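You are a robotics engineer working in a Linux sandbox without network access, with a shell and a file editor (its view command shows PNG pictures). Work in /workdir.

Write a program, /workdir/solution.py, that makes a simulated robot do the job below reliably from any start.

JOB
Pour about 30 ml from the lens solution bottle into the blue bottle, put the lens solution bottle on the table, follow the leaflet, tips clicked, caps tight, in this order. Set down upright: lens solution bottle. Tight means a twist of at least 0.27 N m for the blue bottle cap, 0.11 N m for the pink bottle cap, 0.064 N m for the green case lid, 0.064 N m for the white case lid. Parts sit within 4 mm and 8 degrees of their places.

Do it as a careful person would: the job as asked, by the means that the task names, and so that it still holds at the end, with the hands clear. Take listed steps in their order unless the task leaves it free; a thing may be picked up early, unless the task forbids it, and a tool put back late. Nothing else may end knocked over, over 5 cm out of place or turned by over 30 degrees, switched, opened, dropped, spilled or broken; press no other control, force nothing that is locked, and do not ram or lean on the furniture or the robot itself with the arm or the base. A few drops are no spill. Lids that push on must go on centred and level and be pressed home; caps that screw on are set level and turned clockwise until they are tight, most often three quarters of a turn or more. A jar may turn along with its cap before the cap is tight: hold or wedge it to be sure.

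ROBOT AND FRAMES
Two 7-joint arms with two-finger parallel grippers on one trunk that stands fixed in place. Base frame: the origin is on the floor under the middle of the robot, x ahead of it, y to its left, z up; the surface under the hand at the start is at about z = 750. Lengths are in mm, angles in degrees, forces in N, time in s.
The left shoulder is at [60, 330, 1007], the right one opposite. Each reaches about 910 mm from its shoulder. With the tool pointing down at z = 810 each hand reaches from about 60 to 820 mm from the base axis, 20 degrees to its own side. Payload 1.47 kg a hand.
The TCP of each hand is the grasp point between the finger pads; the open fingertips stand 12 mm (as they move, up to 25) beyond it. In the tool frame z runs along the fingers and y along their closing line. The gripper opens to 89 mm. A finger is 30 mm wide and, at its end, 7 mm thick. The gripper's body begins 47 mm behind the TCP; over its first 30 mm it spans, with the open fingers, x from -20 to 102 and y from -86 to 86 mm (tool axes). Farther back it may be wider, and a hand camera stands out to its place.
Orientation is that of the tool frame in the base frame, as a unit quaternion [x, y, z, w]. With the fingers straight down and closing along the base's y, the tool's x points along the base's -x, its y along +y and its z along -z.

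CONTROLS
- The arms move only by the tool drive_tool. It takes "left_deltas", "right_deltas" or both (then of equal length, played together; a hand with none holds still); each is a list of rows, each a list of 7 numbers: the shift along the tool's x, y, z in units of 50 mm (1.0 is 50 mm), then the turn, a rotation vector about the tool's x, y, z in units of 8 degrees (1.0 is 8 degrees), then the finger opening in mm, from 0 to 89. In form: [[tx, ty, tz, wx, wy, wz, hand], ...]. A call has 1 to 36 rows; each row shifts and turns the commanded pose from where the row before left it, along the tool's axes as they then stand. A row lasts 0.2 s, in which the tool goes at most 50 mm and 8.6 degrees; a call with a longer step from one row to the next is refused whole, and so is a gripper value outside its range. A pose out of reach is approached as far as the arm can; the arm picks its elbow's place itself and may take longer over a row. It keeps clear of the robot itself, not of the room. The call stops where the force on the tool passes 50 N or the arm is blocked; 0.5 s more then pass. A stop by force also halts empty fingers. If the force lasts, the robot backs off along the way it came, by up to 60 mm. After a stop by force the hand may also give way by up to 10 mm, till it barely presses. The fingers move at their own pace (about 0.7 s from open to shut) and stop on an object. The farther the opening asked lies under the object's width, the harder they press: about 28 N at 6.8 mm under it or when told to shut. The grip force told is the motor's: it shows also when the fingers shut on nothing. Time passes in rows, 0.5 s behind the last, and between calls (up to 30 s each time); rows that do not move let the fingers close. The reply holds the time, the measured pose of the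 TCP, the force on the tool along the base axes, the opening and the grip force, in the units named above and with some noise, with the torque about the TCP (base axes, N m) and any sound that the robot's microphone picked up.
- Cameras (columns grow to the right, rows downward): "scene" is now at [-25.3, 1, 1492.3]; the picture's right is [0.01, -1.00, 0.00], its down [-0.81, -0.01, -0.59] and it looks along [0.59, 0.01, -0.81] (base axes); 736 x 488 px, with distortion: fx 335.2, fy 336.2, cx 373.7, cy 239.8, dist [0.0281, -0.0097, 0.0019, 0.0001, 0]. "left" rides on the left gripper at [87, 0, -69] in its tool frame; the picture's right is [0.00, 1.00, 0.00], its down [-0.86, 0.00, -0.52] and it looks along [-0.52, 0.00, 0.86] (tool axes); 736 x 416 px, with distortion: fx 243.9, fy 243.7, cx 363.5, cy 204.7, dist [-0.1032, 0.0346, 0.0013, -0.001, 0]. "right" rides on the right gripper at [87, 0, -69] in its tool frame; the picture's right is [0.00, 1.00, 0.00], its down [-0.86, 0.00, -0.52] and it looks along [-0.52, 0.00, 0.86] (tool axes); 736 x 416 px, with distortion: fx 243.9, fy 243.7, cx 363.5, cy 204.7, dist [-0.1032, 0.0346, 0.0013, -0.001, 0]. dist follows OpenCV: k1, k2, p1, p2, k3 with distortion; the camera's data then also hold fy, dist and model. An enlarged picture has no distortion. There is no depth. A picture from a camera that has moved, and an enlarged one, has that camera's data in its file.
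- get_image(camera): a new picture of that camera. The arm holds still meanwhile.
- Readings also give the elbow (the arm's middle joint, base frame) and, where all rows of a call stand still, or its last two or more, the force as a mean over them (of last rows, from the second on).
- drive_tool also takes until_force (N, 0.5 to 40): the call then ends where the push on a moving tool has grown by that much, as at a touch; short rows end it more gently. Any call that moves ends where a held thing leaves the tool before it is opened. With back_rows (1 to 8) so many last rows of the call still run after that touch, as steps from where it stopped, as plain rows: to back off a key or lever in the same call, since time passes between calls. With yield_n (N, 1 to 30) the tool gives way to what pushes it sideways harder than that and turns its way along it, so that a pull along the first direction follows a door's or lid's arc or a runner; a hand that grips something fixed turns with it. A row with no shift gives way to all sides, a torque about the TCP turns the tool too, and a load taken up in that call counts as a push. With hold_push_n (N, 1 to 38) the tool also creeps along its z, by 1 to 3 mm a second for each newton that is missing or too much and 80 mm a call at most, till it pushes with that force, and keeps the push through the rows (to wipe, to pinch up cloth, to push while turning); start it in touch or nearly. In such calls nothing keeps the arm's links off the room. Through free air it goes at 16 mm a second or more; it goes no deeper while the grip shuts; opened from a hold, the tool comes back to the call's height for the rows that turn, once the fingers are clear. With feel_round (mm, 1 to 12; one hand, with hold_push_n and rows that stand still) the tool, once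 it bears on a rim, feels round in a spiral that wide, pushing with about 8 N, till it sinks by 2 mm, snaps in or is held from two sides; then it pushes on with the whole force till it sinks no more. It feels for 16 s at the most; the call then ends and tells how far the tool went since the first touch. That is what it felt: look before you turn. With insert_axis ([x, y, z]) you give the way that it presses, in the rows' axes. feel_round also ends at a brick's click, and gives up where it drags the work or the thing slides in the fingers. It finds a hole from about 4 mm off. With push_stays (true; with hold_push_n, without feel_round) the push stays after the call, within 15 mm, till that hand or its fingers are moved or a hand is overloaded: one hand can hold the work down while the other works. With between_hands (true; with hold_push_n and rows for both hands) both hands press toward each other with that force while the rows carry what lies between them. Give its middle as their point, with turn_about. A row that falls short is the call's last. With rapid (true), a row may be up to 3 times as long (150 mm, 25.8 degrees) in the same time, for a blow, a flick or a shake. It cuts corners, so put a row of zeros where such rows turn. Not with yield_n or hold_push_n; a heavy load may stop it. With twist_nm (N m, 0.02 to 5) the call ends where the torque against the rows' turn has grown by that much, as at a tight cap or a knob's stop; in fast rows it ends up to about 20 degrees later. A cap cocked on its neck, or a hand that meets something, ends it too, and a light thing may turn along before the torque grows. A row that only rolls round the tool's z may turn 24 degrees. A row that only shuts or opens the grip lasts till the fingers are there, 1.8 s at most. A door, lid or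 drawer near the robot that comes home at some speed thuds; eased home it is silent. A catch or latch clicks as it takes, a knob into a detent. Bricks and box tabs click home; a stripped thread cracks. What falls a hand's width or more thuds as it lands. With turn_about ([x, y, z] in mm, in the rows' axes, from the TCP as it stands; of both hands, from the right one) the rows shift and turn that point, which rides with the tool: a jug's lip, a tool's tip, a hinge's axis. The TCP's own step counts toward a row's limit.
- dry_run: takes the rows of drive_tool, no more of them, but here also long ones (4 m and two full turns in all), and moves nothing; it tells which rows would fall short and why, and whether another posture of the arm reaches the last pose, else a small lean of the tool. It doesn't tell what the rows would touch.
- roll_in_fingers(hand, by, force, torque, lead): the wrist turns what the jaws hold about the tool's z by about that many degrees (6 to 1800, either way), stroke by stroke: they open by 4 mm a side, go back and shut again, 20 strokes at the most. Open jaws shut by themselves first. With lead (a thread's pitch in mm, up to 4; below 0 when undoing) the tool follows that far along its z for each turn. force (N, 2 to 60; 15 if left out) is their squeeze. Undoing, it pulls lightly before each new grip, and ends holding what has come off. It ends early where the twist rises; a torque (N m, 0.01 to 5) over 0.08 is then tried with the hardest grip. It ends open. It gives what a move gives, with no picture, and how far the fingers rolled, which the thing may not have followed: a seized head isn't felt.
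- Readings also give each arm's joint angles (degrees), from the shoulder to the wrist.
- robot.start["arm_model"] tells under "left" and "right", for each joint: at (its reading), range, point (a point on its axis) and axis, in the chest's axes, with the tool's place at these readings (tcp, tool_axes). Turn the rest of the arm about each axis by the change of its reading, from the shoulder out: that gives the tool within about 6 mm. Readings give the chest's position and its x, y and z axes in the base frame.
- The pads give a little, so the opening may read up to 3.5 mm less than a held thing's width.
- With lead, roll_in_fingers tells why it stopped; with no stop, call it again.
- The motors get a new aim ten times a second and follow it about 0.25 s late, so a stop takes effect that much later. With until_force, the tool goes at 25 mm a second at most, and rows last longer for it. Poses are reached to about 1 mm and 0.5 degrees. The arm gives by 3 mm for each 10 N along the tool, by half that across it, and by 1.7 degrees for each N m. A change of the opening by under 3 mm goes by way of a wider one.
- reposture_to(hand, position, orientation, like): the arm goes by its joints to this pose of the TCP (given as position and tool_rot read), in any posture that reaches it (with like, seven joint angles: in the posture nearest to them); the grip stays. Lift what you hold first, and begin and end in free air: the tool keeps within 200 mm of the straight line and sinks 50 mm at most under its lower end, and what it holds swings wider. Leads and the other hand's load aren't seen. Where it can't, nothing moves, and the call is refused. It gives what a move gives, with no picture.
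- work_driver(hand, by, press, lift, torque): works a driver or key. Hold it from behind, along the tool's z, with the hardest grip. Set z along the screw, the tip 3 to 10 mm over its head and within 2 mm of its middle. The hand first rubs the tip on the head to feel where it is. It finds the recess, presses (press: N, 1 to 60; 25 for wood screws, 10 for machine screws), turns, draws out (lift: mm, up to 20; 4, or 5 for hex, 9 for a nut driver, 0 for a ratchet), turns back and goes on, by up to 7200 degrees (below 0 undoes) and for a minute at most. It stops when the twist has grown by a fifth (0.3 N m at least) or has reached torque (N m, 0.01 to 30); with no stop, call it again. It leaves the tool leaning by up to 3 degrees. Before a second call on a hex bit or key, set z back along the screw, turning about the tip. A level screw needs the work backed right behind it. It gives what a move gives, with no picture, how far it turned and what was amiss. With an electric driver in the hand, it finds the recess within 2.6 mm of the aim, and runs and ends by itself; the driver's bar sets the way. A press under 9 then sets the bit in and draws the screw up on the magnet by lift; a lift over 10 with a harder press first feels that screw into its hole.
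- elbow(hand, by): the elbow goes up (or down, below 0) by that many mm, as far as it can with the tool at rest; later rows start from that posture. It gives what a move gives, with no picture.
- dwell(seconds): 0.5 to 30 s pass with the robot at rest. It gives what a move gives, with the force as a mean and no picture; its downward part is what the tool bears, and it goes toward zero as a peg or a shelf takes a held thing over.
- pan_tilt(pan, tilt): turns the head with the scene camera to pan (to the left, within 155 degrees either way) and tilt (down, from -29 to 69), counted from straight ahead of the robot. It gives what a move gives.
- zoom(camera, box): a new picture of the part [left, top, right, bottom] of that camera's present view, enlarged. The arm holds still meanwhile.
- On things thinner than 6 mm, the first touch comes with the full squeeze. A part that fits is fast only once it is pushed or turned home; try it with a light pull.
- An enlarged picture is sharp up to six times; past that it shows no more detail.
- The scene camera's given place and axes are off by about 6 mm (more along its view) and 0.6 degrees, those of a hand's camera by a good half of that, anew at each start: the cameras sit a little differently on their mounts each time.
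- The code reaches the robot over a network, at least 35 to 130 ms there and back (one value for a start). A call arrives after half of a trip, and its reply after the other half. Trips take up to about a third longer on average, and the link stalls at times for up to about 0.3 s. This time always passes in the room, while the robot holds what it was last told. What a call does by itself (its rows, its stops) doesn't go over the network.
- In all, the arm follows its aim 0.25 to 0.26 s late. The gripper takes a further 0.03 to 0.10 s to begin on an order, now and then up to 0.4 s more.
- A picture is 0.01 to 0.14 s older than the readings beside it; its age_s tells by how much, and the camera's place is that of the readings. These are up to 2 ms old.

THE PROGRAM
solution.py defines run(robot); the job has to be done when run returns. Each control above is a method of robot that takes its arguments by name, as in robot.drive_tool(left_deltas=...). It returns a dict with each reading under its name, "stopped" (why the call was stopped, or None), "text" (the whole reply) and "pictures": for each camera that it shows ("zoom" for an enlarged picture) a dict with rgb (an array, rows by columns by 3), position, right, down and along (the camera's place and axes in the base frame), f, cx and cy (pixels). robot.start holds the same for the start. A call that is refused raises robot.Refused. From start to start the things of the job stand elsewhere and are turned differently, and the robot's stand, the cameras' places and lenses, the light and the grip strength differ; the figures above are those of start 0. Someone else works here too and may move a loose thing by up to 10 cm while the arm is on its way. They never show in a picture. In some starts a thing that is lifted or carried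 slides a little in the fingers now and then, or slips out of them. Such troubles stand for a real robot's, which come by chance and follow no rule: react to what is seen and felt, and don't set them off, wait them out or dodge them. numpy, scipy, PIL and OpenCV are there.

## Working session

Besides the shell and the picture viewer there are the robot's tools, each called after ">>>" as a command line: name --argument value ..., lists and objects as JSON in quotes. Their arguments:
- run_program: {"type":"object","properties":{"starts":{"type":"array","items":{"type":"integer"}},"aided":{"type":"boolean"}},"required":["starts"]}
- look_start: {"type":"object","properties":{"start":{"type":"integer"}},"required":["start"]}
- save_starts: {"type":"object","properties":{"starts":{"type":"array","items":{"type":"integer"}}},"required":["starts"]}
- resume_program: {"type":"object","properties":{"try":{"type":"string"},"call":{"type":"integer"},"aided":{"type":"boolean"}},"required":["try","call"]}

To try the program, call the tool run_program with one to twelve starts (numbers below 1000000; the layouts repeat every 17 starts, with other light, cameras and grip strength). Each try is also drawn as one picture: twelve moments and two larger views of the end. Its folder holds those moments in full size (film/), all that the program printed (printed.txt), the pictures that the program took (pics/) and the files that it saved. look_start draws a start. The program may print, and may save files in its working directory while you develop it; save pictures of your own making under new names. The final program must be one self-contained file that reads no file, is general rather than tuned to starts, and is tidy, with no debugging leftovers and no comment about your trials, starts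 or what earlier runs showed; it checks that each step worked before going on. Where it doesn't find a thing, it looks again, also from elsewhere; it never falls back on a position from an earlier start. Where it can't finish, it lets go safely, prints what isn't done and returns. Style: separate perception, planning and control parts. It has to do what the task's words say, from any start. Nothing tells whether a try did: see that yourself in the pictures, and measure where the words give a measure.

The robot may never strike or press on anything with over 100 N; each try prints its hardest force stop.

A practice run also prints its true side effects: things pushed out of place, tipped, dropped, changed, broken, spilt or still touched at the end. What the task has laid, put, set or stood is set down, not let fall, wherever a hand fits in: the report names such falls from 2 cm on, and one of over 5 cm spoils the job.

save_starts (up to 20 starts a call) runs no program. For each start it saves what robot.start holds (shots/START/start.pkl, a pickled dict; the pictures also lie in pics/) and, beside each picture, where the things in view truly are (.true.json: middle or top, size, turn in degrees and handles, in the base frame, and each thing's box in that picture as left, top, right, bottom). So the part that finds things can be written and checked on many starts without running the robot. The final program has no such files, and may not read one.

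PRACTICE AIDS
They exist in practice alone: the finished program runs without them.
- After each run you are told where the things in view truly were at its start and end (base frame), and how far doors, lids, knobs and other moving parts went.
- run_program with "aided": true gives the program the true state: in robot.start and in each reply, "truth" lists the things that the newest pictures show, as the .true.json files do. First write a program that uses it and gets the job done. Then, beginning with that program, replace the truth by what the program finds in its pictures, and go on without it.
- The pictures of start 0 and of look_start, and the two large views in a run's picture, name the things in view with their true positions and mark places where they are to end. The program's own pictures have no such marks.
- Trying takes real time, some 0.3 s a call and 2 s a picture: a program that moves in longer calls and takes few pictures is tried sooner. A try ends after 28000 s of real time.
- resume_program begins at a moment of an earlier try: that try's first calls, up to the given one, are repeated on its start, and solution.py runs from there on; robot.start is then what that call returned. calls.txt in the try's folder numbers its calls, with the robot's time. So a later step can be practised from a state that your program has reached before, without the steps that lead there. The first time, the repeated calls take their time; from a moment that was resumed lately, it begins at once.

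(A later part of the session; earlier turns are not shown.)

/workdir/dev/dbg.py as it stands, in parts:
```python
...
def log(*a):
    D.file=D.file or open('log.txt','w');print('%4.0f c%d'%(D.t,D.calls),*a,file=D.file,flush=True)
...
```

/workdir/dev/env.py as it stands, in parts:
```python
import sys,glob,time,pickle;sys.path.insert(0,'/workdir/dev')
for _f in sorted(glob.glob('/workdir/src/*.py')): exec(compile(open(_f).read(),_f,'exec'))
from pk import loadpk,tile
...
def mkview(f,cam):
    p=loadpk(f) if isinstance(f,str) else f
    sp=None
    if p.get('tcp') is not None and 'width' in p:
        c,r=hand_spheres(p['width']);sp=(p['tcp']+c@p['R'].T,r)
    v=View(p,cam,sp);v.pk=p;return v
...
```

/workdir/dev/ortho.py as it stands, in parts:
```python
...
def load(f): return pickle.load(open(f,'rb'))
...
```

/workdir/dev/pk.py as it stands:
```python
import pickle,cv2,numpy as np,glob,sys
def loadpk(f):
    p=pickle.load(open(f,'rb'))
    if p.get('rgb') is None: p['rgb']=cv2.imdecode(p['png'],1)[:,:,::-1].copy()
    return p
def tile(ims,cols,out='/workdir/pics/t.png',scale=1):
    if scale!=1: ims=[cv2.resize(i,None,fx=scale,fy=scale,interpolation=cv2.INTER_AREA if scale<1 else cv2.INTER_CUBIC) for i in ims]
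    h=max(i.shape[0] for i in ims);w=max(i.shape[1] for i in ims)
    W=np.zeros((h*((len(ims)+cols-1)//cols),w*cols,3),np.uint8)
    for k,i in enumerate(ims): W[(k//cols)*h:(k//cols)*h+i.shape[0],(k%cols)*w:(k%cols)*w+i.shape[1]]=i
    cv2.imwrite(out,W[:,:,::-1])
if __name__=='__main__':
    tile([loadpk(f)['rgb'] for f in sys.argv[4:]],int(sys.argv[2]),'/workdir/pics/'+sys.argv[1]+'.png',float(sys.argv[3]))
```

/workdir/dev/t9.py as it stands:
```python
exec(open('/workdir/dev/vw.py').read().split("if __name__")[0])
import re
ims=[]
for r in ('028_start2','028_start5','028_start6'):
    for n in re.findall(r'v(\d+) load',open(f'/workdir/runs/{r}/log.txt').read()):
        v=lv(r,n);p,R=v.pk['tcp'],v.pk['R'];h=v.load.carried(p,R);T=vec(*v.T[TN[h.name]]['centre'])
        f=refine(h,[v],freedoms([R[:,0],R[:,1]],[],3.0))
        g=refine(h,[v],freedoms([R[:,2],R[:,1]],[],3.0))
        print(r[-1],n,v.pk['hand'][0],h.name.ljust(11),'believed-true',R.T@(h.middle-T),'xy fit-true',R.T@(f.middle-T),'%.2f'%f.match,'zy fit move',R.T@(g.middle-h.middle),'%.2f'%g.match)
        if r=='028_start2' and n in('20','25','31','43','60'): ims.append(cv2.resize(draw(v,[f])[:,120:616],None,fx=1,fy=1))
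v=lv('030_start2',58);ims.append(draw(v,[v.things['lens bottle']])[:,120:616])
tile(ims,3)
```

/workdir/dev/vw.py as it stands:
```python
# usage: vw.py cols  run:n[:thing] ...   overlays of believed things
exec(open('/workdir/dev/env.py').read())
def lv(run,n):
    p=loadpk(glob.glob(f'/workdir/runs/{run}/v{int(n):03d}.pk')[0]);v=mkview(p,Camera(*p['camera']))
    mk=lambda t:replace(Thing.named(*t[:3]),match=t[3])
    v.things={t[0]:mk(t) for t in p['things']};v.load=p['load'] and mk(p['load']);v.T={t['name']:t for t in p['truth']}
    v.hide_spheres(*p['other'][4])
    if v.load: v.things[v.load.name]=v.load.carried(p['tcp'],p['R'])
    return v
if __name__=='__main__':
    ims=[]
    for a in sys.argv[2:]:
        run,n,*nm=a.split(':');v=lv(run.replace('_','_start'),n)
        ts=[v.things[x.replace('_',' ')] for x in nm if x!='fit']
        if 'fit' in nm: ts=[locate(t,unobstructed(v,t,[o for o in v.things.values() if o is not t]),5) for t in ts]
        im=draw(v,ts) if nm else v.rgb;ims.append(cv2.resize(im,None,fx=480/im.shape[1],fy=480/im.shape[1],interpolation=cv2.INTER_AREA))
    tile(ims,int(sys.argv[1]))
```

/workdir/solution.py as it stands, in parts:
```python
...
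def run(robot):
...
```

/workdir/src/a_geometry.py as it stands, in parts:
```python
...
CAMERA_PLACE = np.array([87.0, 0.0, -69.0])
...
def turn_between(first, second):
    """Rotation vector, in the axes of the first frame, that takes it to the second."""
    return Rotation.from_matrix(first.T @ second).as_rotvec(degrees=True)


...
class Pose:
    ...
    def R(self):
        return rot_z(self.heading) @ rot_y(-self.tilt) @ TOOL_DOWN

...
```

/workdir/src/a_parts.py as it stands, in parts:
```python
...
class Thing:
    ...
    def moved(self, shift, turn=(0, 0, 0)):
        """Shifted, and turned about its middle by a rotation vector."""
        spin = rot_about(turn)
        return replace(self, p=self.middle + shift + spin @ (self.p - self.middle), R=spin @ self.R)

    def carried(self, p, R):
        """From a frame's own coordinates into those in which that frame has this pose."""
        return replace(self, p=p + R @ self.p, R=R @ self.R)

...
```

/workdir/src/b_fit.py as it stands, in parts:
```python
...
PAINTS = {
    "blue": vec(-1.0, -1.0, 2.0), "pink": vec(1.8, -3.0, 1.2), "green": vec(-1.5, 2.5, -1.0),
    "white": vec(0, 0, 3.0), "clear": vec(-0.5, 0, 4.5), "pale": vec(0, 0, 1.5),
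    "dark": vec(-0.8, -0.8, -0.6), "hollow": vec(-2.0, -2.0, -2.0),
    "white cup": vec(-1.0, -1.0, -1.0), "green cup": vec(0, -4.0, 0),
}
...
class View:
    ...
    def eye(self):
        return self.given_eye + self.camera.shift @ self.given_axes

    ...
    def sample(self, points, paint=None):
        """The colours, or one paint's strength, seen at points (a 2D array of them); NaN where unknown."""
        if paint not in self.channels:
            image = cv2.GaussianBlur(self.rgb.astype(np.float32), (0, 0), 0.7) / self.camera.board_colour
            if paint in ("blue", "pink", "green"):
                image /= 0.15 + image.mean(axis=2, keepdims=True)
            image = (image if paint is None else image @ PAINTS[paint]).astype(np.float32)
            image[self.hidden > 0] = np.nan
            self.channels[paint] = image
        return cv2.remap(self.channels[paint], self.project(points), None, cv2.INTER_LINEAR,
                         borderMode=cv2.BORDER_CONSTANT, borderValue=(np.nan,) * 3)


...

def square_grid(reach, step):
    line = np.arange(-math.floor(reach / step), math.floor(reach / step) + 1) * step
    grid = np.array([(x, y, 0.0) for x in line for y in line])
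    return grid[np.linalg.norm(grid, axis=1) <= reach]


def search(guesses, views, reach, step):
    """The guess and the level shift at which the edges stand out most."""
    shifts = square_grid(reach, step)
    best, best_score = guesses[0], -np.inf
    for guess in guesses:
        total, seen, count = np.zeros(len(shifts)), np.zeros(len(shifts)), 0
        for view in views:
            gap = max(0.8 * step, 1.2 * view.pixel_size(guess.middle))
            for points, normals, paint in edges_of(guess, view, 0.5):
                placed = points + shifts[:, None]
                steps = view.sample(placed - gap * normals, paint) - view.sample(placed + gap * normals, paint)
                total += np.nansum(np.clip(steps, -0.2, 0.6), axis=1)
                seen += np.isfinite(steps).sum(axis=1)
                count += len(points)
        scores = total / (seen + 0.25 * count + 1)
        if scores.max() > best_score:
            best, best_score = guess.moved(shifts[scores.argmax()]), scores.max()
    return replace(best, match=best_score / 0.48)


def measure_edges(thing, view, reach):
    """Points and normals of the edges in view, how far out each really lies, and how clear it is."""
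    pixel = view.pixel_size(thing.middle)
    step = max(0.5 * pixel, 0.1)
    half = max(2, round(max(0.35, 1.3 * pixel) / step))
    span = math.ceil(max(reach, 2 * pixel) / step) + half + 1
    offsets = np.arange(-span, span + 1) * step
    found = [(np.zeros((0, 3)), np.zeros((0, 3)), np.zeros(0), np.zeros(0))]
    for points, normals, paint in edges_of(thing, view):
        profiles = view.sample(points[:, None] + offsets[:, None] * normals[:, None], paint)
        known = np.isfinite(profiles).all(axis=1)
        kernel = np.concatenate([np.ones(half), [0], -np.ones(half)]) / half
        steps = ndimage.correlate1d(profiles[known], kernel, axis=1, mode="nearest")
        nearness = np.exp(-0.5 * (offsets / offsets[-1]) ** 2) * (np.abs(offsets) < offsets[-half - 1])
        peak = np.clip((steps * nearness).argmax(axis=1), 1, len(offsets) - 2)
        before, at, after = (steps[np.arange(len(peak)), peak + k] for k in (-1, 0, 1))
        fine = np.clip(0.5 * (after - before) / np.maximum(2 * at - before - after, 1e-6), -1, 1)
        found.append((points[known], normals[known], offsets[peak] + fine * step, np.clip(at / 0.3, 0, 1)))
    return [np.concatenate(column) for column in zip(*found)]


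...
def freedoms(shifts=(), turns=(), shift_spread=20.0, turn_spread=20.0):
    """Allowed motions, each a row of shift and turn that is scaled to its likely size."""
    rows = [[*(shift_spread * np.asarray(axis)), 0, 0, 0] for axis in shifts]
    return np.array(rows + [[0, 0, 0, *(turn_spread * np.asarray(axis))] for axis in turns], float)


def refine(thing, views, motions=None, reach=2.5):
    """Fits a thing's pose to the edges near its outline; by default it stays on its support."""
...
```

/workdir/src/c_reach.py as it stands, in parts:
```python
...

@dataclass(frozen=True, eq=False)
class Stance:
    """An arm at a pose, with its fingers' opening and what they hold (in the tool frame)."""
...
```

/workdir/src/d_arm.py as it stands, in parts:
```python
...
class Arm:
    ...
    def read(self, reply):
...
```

View /workdir/pics/t.png

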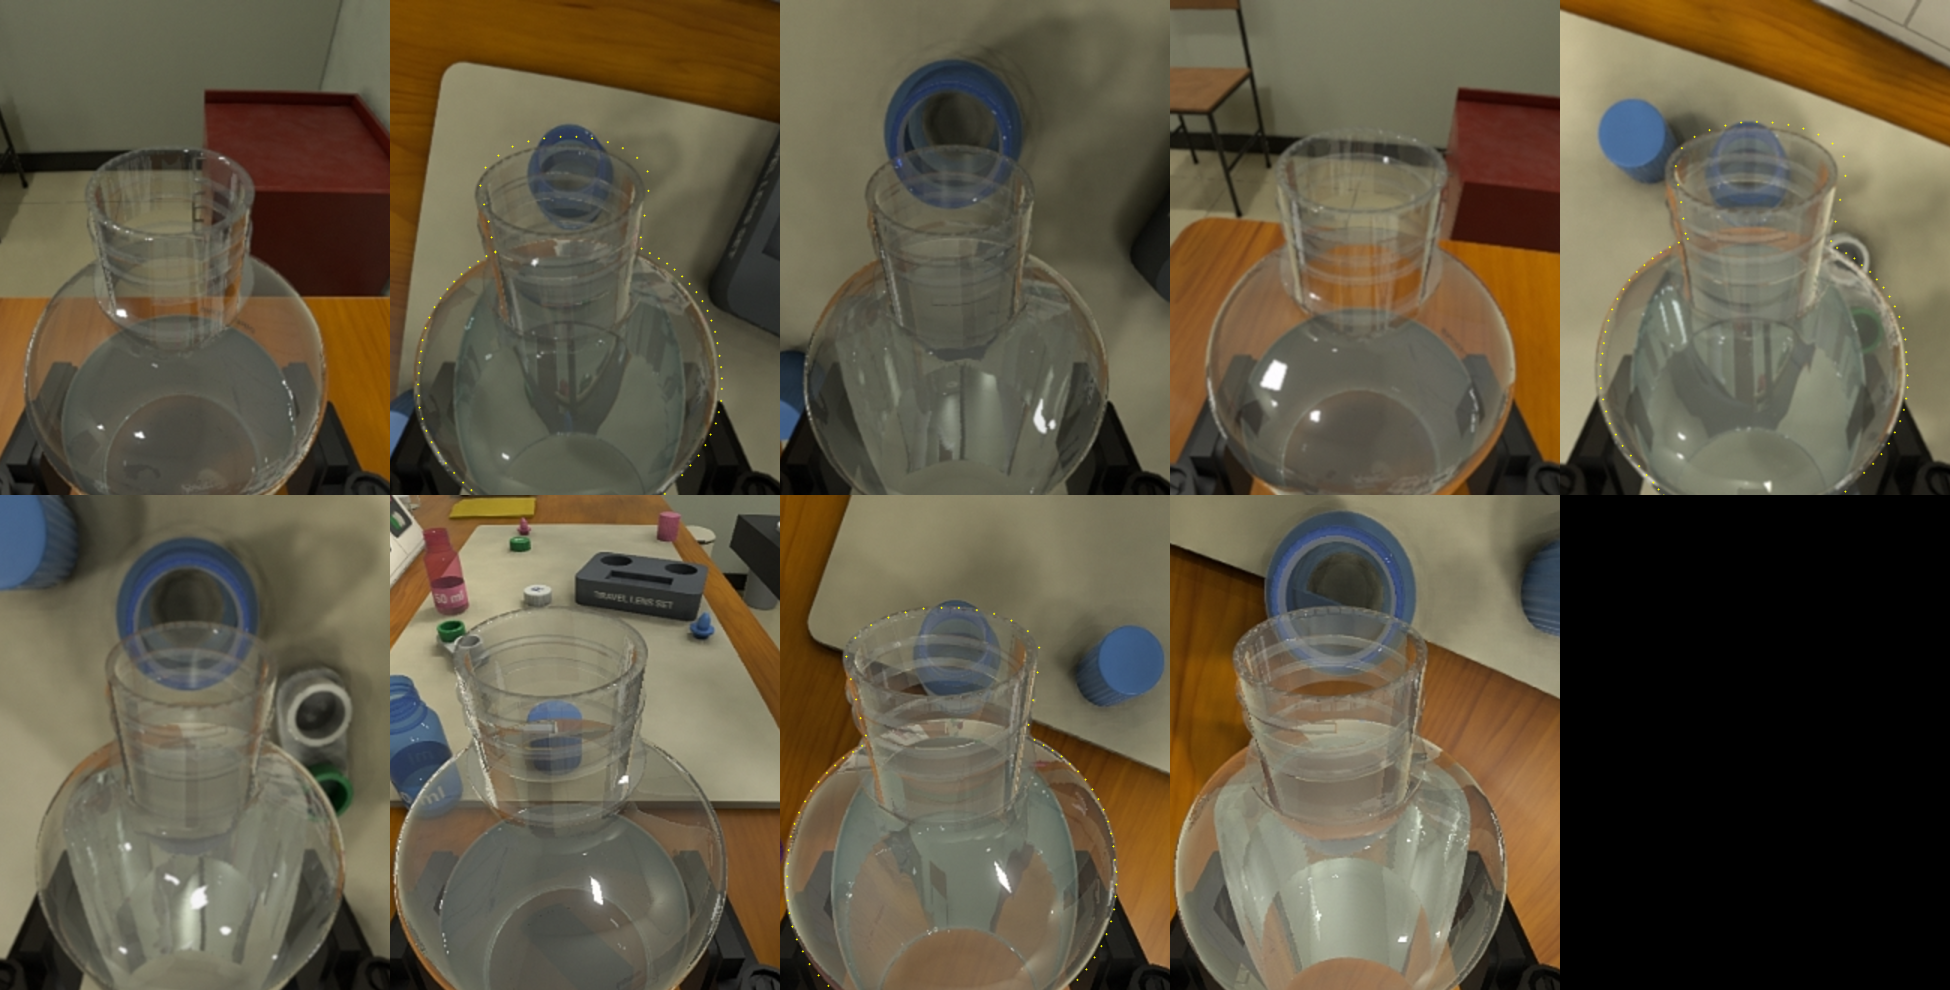

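```bash
cd /workdir; cat > dev/sub.py <<'E'
def sub(f,a,b,n=1):
    f='/workdir/src/'+f+'.py' if '/' not in f else f
    s=open(f).read();assert s.count(a)==n,(f,a,s.count(a));open(f,'w').write(s.replace(a,b))
E
python3 - <<'E'
exec(open('/workdir/dev/sub.py').read())
sub('b_fit','''            image = (image if paint is None else image @ PAINTS[paint]).astype(np.float32)
''','''            if paint == "glass":
                image = busyness(image)
            image = (image @ PAINTS[paint] if paint in PAINTS else image).astype(np.float32)
''')
sub('b_fit','''@dataclass
class Camera:''','''def busyness(image):
    """How much fine detail there is at each pixel, from 0 to 1. Clear things show it along their outline."""
    logarithm = np.log(cv2.GaussianBlur(image, (0, 0), 0.8) + 0.1)
    detail = np.linalg.norm(logarithm - cv2.GaussianBlur(logarithm, (0, 0), 2.0), axis=2)
    detail = cv2.morphologyEx(detail, cv2.MORPH_CLOSE, np.ones((5, 5), np.uint8))
    return np.tanh(0.25 * detail / np.percentile(detail, 25))


@dataclass
class Camera:''')
sub('b_fit','''def search(guesses, views, reach, step):
    """The guess and the level shift at which the edges stand out most."""
    shifts = square_grid(reach, step)
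''','''def search(guesses, views, reach, step, axes=np.eye(3)):
    """The guess and the shift (along the first two axes) at which the edges stand out most."""
    shifts = square_grid(reach, step) @ axes
''')
E
cat >> dev/vw.py <<'E'
E
python3 - <<'E'
s=open('/workdir/dev/vw.py').read()
s=s.replace("v=mkview(p,Camera(*p['camera']))","""fixpose(p,run);v=mkview(p,Camera(*p['camera']))""").replace("def lv(","""def fixpose(p,run):
    if run[:3]>'031': return
    d=pickle.load(open('/workdir/shots/%s/start.pkl'%run.split('start')[1],'rb'));h=p['hand'];q=d['pictures'][h];R0=Rotation.from_quat(d[h+'_tool_rot']).as_matrix()
    A=lambda q:np.array([q[k] for k in('right','down','along')])
    p['R']=Rotation.from_matrix(A(p).T@A(q)@R0).as_matrix();p['tcp']=p['position']-p['R']@R0.T@(np.array(q['position'])-d[h+'_position'])
def lv(""")
open('/workdir/dev/vw.py','w').write(s)
E
python3 dev/t9.py | cut -c1-110; cat > dev/t10.py <<'E'
exec(open('/workdir/dev/vw.py').read().split("if __name__")[0])
ims=[]
for s in (0,2,3,6,11):
    for n in (18,20,21,22,23):
        v=lv(f'030_start{s}',n);p,R=v.pk['tcp'],v.pk['R'];v.hidden[:]=0;h=replace(v.load.carried(p,R),paint='glass')
        m=np.vstack([freedoms([R[:,0],R[:,2]],[R[:,1]],3.0,3.0),freedoms([R[:,1]],[R[:,0]],.6,.4)])
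        f=refine(h,[v],m);o=[]
        for sh,sw in (((5,0,0),0),((0,0,5),0),((-4,0,2),5)):
            g=h.moved(R@sh,sw*R[:,1]);g=search([g.moved(0,a*R[:,1]) for a in range(-9,10,3)],[v],10,1,R.T[[0,2,1]]);g=refine(g,[v],m);o.append(np.linalg.norm(g.top-f.top))
        print(s,n,'%.2f'%f.match,R.T@(f.top-h.top),'%.1f'%turn_between(h.R,f.R)[1] if 0 else '%.1f'%(R.T@(h.R@turn_between(h.R,f.R)))[1],np.array(o))
        if n in(18,23): ims.append((np.nan_to_num(v.channels['glass'])[:330,240:500,None].repeat(3,2)*255).astype(np.uint8))
tile(ims,5)
E
python3 dev/t10.py
```

```text
2 20 r blue bottle believed-true [2.68 1.48 0.29] xy fit-true [0.71 1.23 0.29] 0.78 zy fit move [-0.   -0.39 -
2 25 r pink bottle believed-true [3.58 0.22 0.16] xy fit-true [ 1.56 -0.01  0.16] 0.70 zy fit move [ 0.   -0.3
2 31 l blue tip    believed-true [-0.85 -1.54 -0.12] xy fit-true [-0.52  0.01 -0.12] 0.91 zy fit move [0.   1.
2 37 l pink tip    believed-true [-0.65 -2.08 -0.19] xy fit-true [-0.26 -0.45 -0.19] 0.80 zy fit move [0.   1.
2 43 l blue cap    believed-true [-1.23 -1.41  1.77] xy fit-true [-1.61  0.04  1.77] 0.80 zy fit move [-0.    
2 49 l pink cap    believed-true [-1.05 -2.    0.54] xy fit-true [-0.66 -0.59  0.54] 0.98 zy fit move [0.   1.
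2 60 r case        believed-true [-0.06 -0.54  0.17] xy fit-true [-0.74 -0.77  0.17] 0.85 zy fit move [-0.   -
5 20 r blue bottle believed-true [-3.24 -1.11  0.54] xy fit-true [-1.65 -0.71  0.54] 0.48 zy fit move [0.   0.
5 25 r pink bottle believed-true [-4.12  0.41  0.3 ] xy fit-true [-2.79  0.93  0.3 ] 0.53 zy fit move [0.   0.
5 31 l blue tip    believed-true [1.25 1.94 0.3 ] xy fit-true [-0.32  0.46  0.3 ] 0.74 zy fit move [ 0.   -1.7
5 37 r pink tip    believed-true [1.4  0.5  0.32] xy fit-true [1.05 1.57 0.32] 0.83 zy fit move [0.   0.61 0.2
5 43 l blue cap    believed-true [0.13 2.64 0.57] xy fit-true [-1.03  1.29  0.57] 1.00 zy fit move [-0.   -1.3
5 49 r pink cap    believed-true [-3.99 -1.26  1.14] xy fit-true [-2.2  -0.78  1.14] 1.00 zy fit move [-0.    
5 63 l case        believed-true [-52.95 171.19 -62.19] xy fit-true [-47.66 172.4  -62.19] 0.21 zy fit move [ 
6 20 l blue bottle believed-true [ 0.23 -1.1   0.32] xy fit-true [ 0.95 -0.92  0.32] 0.68 zy fit move [-0.    
6 25 r pink bottle believed-true [ 4.39  0.22 -0.05] xy fit-true [ 1.25  0.98 -0.05] 0.77 zy fit move [ 0.    
6 31 r blue tip    believed-true [ 4.2  -0.87  0.85] xy fit-true [-0.25  0.06  0.85] 0.78 zy fit move [ 0.    
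6 37 r pink tip    believed-true [ 3.7  -1.48  0.58] xy fit-true [ 0.29 -0.41  0.58] 0.75 zy fit move [ 0.    
6 43 l blue cap    believed-true [-3.08 -0.92  0.52] xy fit-true [-1.58 -0.52  0.52] 0.97 zy fit move [-0.    
6 49 l pink cap    believed-true [-3.42 -1.    0.97] xy fit-true [-1.91 -0.76  0.97] 1.00 zy fit move [-0.    
0 18 0.39 [ 3.85  0.41 -2.7 ] -0.5 [6.19 6.7  4.36]
0 20 0.52 [ 3.02 -0.16 -2.16] -0.1 [0.07 0.07 0.03]
0 21 0.67 [ 2.87  0.23 -2.43] -0.1 [0.04 0.05 0.02]
0 22 0.48 [ 1.75  0.21 -4.7 ] 3.2 [0.53 0.95 0.47]
0 23 0.42 [ 3.02  0.06 -2.74] -0.2 [6.81 0.52 7.02]
2 18 0.27 [ 2.56  0.69 -2.51] -0.3 [2.15 0.96 0.93]
2 20 0.42 [ 1.37  0.99 -2.88] -0.1 [4.06 4.06 0.11]
2 21 0.44 [ 1.77  0.92 -2.07] -0.2 [0.1  0.1  0.02]
2 22 0.48 [ 2.84  0.94 -1.83] -0.5 [0.05 0.05 0.02]
2 23 0.50 [ 3.11  0.96 -1.5 ] -0.6 [0.05 0.05 0.04]
3 18 0.31 [ 2.71  1.18 -3.68] 0.2 [3.96 4.01 3.67]
3 20 0.39 [ 1.29  0.9  -4.08] 2.8 [0.43 2.3  0.38]
3 21 0.31 [ 1.46  1.06 -4.73] 1.6 [ 4.45  0.53 16.07]
3 22 0.42 [ 2.95  0.96 -3.18] -0.2 [0.15 0.15 0.27]
3 23 0.39 [ 3.2   0.78 -1.67] -0.8 [0.25 0.32 0.21]
6 18 0.28 [ 1.65 -0.59 -2.05] 0.0 [8.58 9.06 9.23]
6 20 0.53 [ 3.09  0.2  -2.31] 0.0 [0.02 0.03 0.05]
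6 21 0.48 [ 3.36  0.16 -2.49] -0.2 [0.06 0.07 5.91]
6 22 0.36 [ 1.99  0.01 -5.34] 3.1 [1.88 1.96 0.82]
6 23 0.27 [ 3.12 -0.16 -2.33] -0.1 [4.8  5.4  4.56]
11 18 0.52 [ 1.82 -0.92 -2.88] -0.5 [0.09 0.09 0.13]
11 20 0.56 [ 2.11 -0.81 -2.15] -0.5 [0.09 0.09 0.02]
11 21 0.28 [ 0.11  0.02 -2.34] -0.2 [6.66 6.66 6.95]
11 22 0.44 [ 1.72 -0.94 -3.03] 0.3 [ 7.16 11.63  5.69]
11 23 0.41 [ 1.08 -0.91 -4.49] 0.7 [0.19 1.52 1.22]
```

View /workdir/pics/t.png

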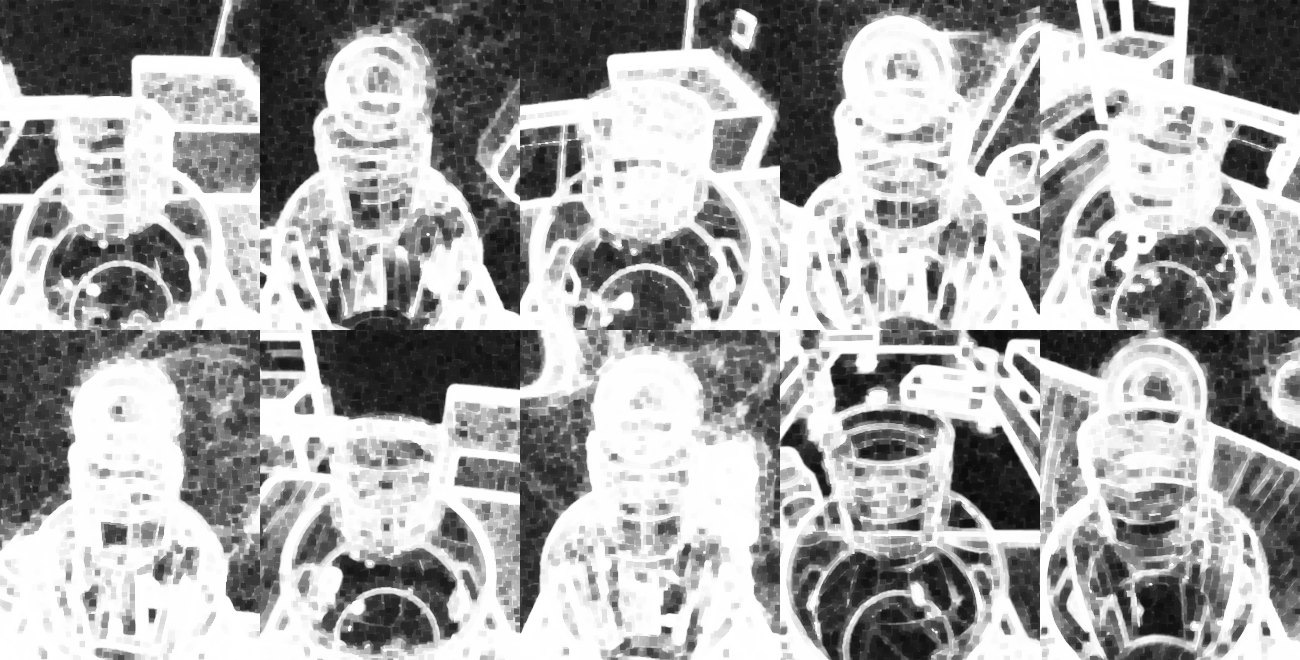

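```bash
cd /workdir; cat > /tmp/t.py <<'E'
exec(open('/workdir/dev/env.py').read())
for r in ('028_start2','028_start5','028_start6','030_start11'):
  D={'left':[],'right':[]}
  d=pickle.load(open('/workdir/shots/%s/start.pkl'%r.split('start')[1],'rb'))
  A=lambda q:np.array([q[k] for k in('right','down','along')])
  for f in sorted(glob.glob(f'/workdir/runs/{r}/v*.pk')):
    p=pickle.load(open(f,'rb'));h=p['hand'];R0=Rotation.from_quat(d[h+'_tool_rot']).as_matrix()
    Rc=A(p).T@A(d['pictures'][h])@R0
    D[h].append([*(p['position']-p['tcp']-p['R']@CAMERA_PLACE),*Rotation.from_matrix(Rc@p['R'].T).as_rotvec(degrees=True)])
  for h in D:
    X=np.array(D[h]);R0=Rotation.from_quat(d[h+'_tool_rot']).as_matrix()
    print(r,h[0],'start',d['pictures'][h]['position']-(d[h+'_position']+R0@CAMERA_PLACE),'first8',np.median(X[:8],0)[:3],'later',np.median(X[8:],0),'mad',np.median(abs(X[8:]-np.median(X[8:],0)),0)*1.5,'sd8',X[:8,:3].std(0))
print(A(d['pictures'][h])@R0*100)
E
python3 /tmp/t.py
```

```text
028_start2 l start [-0.3  1.   0.1] first8 [-0.9   1.   -0.17] later [-0.74  0.88  0.   -0.02  0.04  0.03] mad [0.2  0.3  0.15 0.04 0.06 0.03] sd8 [0.33 0.24 0.3 ]
028_start2 r start [ 1.1 -0.4  0.1] first8 [ 0.63 -0.73 -0.19] later [ 0.84 -0.56  0.04 -0.02  0.07 -0.  ] mad [0.36 0.43 0.19 0.05 0.05 0.04] sd8 [0.36 0.29 0.17]
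028_start5 l start [ 0.5  -0.96  0.2 ] first8 [ 0.17 -0.53 -0.41] later [ 0.39 -1.    0.08 -0.13  0.16 -0.03] mad [0.27 0.21 0.27 0.06 0.06 0.06] sd8 [0.2  0.46 0.35]
028_start5 r start [-1.   0.6  0.1] first8 [-1.39  0.4  -0.19] later [-1.32  0.54 -0.11 -0.07  0.21  0.02] mad [0.27 0.25 0.22 0.09 0.07 0.04] sd8 [0.25 0.36 0.23]
028_start6 l start [-0.6  0.4  0. ] first8 [-1.16  0.48 -0.28] later [-1.11  0.28 -0.03  0.03 -0.03  0.01] mad [0.19 0.36 0.24 0.03 0.04 0.03] sd8 [0.22 0.28 0.18]
028_start6 r start [1.5 0.7 0.2] first8 [ 0.68  0.11 -0.12] later [ 0.7   0.22  0.    0.03 -0.05  0.01] mad [0.2  0.21 0.18 0.06 0.03 0.03] sd8 [0.35 0.25 0.19]
030_start11 l start [ 0.4 -0.6  0.1] first8 [-0.47 -0.73 -0.1 ] later [-0.2  -0.38 -0.09  0.05 -0.11  0.04] mad [0.09 0.17 0.31 0.06 0.04 0.06] sd8 [0.27 0.26 0.13]
030_start11 r start [ 1.6  0.9 -2.9] first8 [-0.72  0.65 -3.52] later [ 2.13  2.73 -1.2   0.02 -0.03 -0.02] mad [0. 0. 0. 0. 0. 0.] sd8 [0.91 1.02 0.26]
[[  0.   100.    -0.07]
 [-85.53  -0.03 -51.81]
 [-51.81   0.06  85.53]]
```

```bash
cd /workdir; python3 - <<'E'
exec(open('/workdir/dev/sub.py').read())
s=open('src/b_fit.py').read();a=s.index('def busyness');b=s.index('@dataclass\nclass Camera');open('src/b_fit.py','w').write(s[:a]+s[b:])
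sub('b_fit','''            if paint == "glass":
                image = busyness(image)
''','''            if paint == "glass":
                image = 5.0 * np.log(image + 0.1)
''')
sub('b_fit','''def square_grid(reach, step):''','''def contrast(steps):
    """A step in one paint counts by its sign; one in all three colours, as at the edge of glass, either way."""
    return steps if steps.ndim == 2 else np.tanh(np.linalg.norm(steps, axis=2))


def square_grid(reach, step):''')
sub('b_fit','''                steps = view.sample(placed - gap * normals, paint) - view.sample(placed + gap * normals, paint)
''','''                steps = contrast(view.sample(placed - gap * normals, paint) - view.sample(placed + gap * normals, paint))
''')
sub('b_fit','''        known = np.isfinite(profiles).all(axis=1)
''','''        known = np.isfinite(contrast(profiles)).all(axis=1)
''')
sub('b_fit','''        steps = ndimage.correlate1d(profiles[known], kernel, axis=1, mode="nearest")
''','''        steps = contrast(ndimage.correlate1d(profiles[known], kernel, axis=1, mode="nearest"))
''')
s=open('/workdir/dev/vw.py').read()
s=s.replace("""    p['R']=Rotation.from_matrix(A(p).T@A(q)@R0).as_matrix();p['tcp']=p['position']-p['R']@R0.T@(np.array(q['position'])-d[h+'_position'])
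""","""    m=R0.T@(np.array(q['position'])-d[h+'_position'])
    G=[pickle.load(open(f,'rb')) for f in sorted(glob.glob(f'/workdir/runs/{run}/v*.pk'))[:16]] if (run,h) not in DELTA else []
    G=[g for g in G if g['hand']==h]
    if G: DELTA[run,h]=np.linalg.lstsq(np.vstack([np.hstack([g['R'],np.eye(3)]) for g in G]),np.concatenate([g['position']-g['tcp'] for g in G]),rcond=None)[0]
    p['position']=p['tcp']+p['R']@DELTA[run,h][:3]
""").replace("def fixpose","DELTA={}\ndef fixpose")
open('/workdir/dev/vw.py','w').write(s)
E
python3 dev/t9.py | cut -c1-95; sed -i '/if n in(18,23)/d;/^tile/d' dev/t10.py; python3 dev/t10.py
```

```text
2 20 r blue bottle believed-true [ 1.86 -0.1   0.3 ] xy fit-true [0.11 0.12 0.3 ] 0.79 zy fit m
2 25 r pink bottle believed-true [ 1.91 -0.07  0.3 ] xy fit-true [0.3  0.28 0.3 ] 0.70 zy fit m
2 31 l blue tip    believed-true [ 0.26 -0.15  0.  ] xy fit-true [-0.67  0.63  0.  ] 0.85 zy fi
2 37 l pink tip    believed-true [ 0.31 -0.01 -0.3 ] xy fit-true [-0.26  0.7  -0.3 ] 0.74 zy fi
2 43 l blue cap    believed-true [0.08 0.54 1.5 ] xy fit-true [-1.42  0.97  1.5 ] 0.60 zy fit m
2 49 l pink cap    believed-true [-0.19  0.1   0.5 ] xy fit-true [-0.88  0.65  0.5 ] 0.98 zy fi
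2 60 r case        believed-true [0.18 0.36 0.1 ] xy fit-true [0.3  0.75 0.1 ] 0.85 zy fit move
5 20 r blue bottle believed-true [-0.76  0.14  0.6 ] xy fit-true [-0.68  0.01  0.6 ] 0.66 zy fi
5 25 r pink bottle believed-true [-1.56  0.01  0.41] xy fit-true [-2.1   0.44  0.41] 0.55 zy fi
5 31 l blue tip    believed-true [ 0.72 -0.6   0.41] xy fit-true [-1.17 -1.1   0.41] 0.81 zy fi
5 37 r pink tip    believed-true [ 2.04 -0.    0.21] xy fit-true [-0.24  0.47  0.21] 0.85 zy fi
5 43 l blue cap    believed-true [-0.72  0.4   0.4 ] xy fit-true [-2.3   0.48  0.4 ] 0.95 zy fi
5 49 r pink cap    believed-true [-1.04 -0.14  0.9 ] xy fit-true [-1.41 -0.14  0.9 ] 0.61 zy fi
5 63 l case        believed-true [-53.68 168.67 -62.9 ] xy fit-true [-49.29 170.85 -62.9 ] 0.18
6 20 l blue bottle believed-true [1.08 0.23 0.3 ] xy fit-true [0.78 0.21 0.3 ] 0.67 zy fit move
6 25 r pink bottle believed-true [ 2.51 -0.17 -0.3 ] xy fit-true [ 0.99  0.05 -0.3 ] 0.77 zy fi
6 31 r blue tip    believed-true [ 1.89 -0.17  0.5 ] xy fit-true [-1.24 -0.18  0.5 ] 0.76 zy fi
6 37 r pink tip    believed-true [ 1.18 -0.16  0.4 ] xy fit-true [-0.86  0.2   0.4 ] 0.72 zy fi
6 43 l blue cap    believed-true [-1.54  0.22  0.3 ] xy fit-true [-0.97  0.22  0.3 ] 0.97 zy fi
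6 49 l pink cap    believed-true [-1.7  -0.58  1.19] xy fit-true [-1.54 -0.81  1.19] 1.00 zy fi
0 18 0.93 [-0.42 -0.13 -0.26] 0.2 [0.11 0.02 0.1 ]
0 20 0.90 [-0.25 -0.29 -0.33] 0.1 [0.61 2.07 1.93]
0 21 0.91 [-0.56 -0.47  0.17] 0.1 [0.15 0.   0.21]
0 22 0.89 [-0.26 -0.34  0.18] 0.1 [0.   0.   1.77]
0 23 0.92 [-0.38 -0.19 -0.35] 0.1 [ 3.22  0.05 10.11]
2 18 0.98 [ 0.11 -0.29  0.02] -0.3 [0.31 3.06 3.01]
2 20 0.88 [ 0.12 -0.39 -0.06] -0.3 [0.   0.38 1.02]
2 21 0.88 [ 0.2  -0.26 -0.62] 0.0 [1.54 0.   2.36]
2 22 0.94 [ 0.12 -0.35 -0.75] 0.1 [3.9  3.9  0.06]
2 23 0.98 [ 0.18 -0.33 -0.63] 0.1 [2.22 1.84 2.99]
3 18 0.87 [ 0.18 -0.05 -2.46] 1.3 [0.2  0.03 0.29]
3 20 0.86 [ 0.29  0.13 -0.37] -0.4 [1.33 2.99 2.26]
3 21 0.94 [-0.58  0.22 -0.2 ] -0.2 [0.02 0.28 0.06]
3 22 0.79 [ 0.1  -0.13 -0.97] 0.5 [1.67 1.94 5.61]
3 23 0.86 [ 0.08 -0.27 -0.03] -0.3 [2.44 0.48 2.31]
6 18 0.86 [ 0.34 -0.06  0.62] -0.2 [0.05 6.06 6.78]
6 20 0.77 [-0.86 -0.3  -1.58] 2.2 [0.83 0.58 0.07]
6 21 0.94 [-0.   -0.38  0.13] 0.3 [ 0.    0.   12.48]
6 22 0.80 [-0.06 -0.13  0.39] 0.1 [8.04 0.25 8.42]
6 23 0.93 [ 0.06 -0.28  0.18] 0.2 [0.05 0.   0.1 ]
11 18 0.96 [-0.17 -0.29 -0.24] -0.2 [0.01 0.   0.01]
11 20 0.95 [-0.21 -0.44 -0.15] -0.1 [0.15 0.06 0.01]
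11 21 0.98 [-0.21 -0.34 -0.2 ] -0.1 [ 0.14  2.8  12.11]
11 22 0.95 [-0.87 -0.48 -1.7 ] 1.7 [7.17 7.17 0.08]
11 23 0.89 [-0.34 -0.39 -0.21] 0.0 [ 2.14 10.86  8.65]
```

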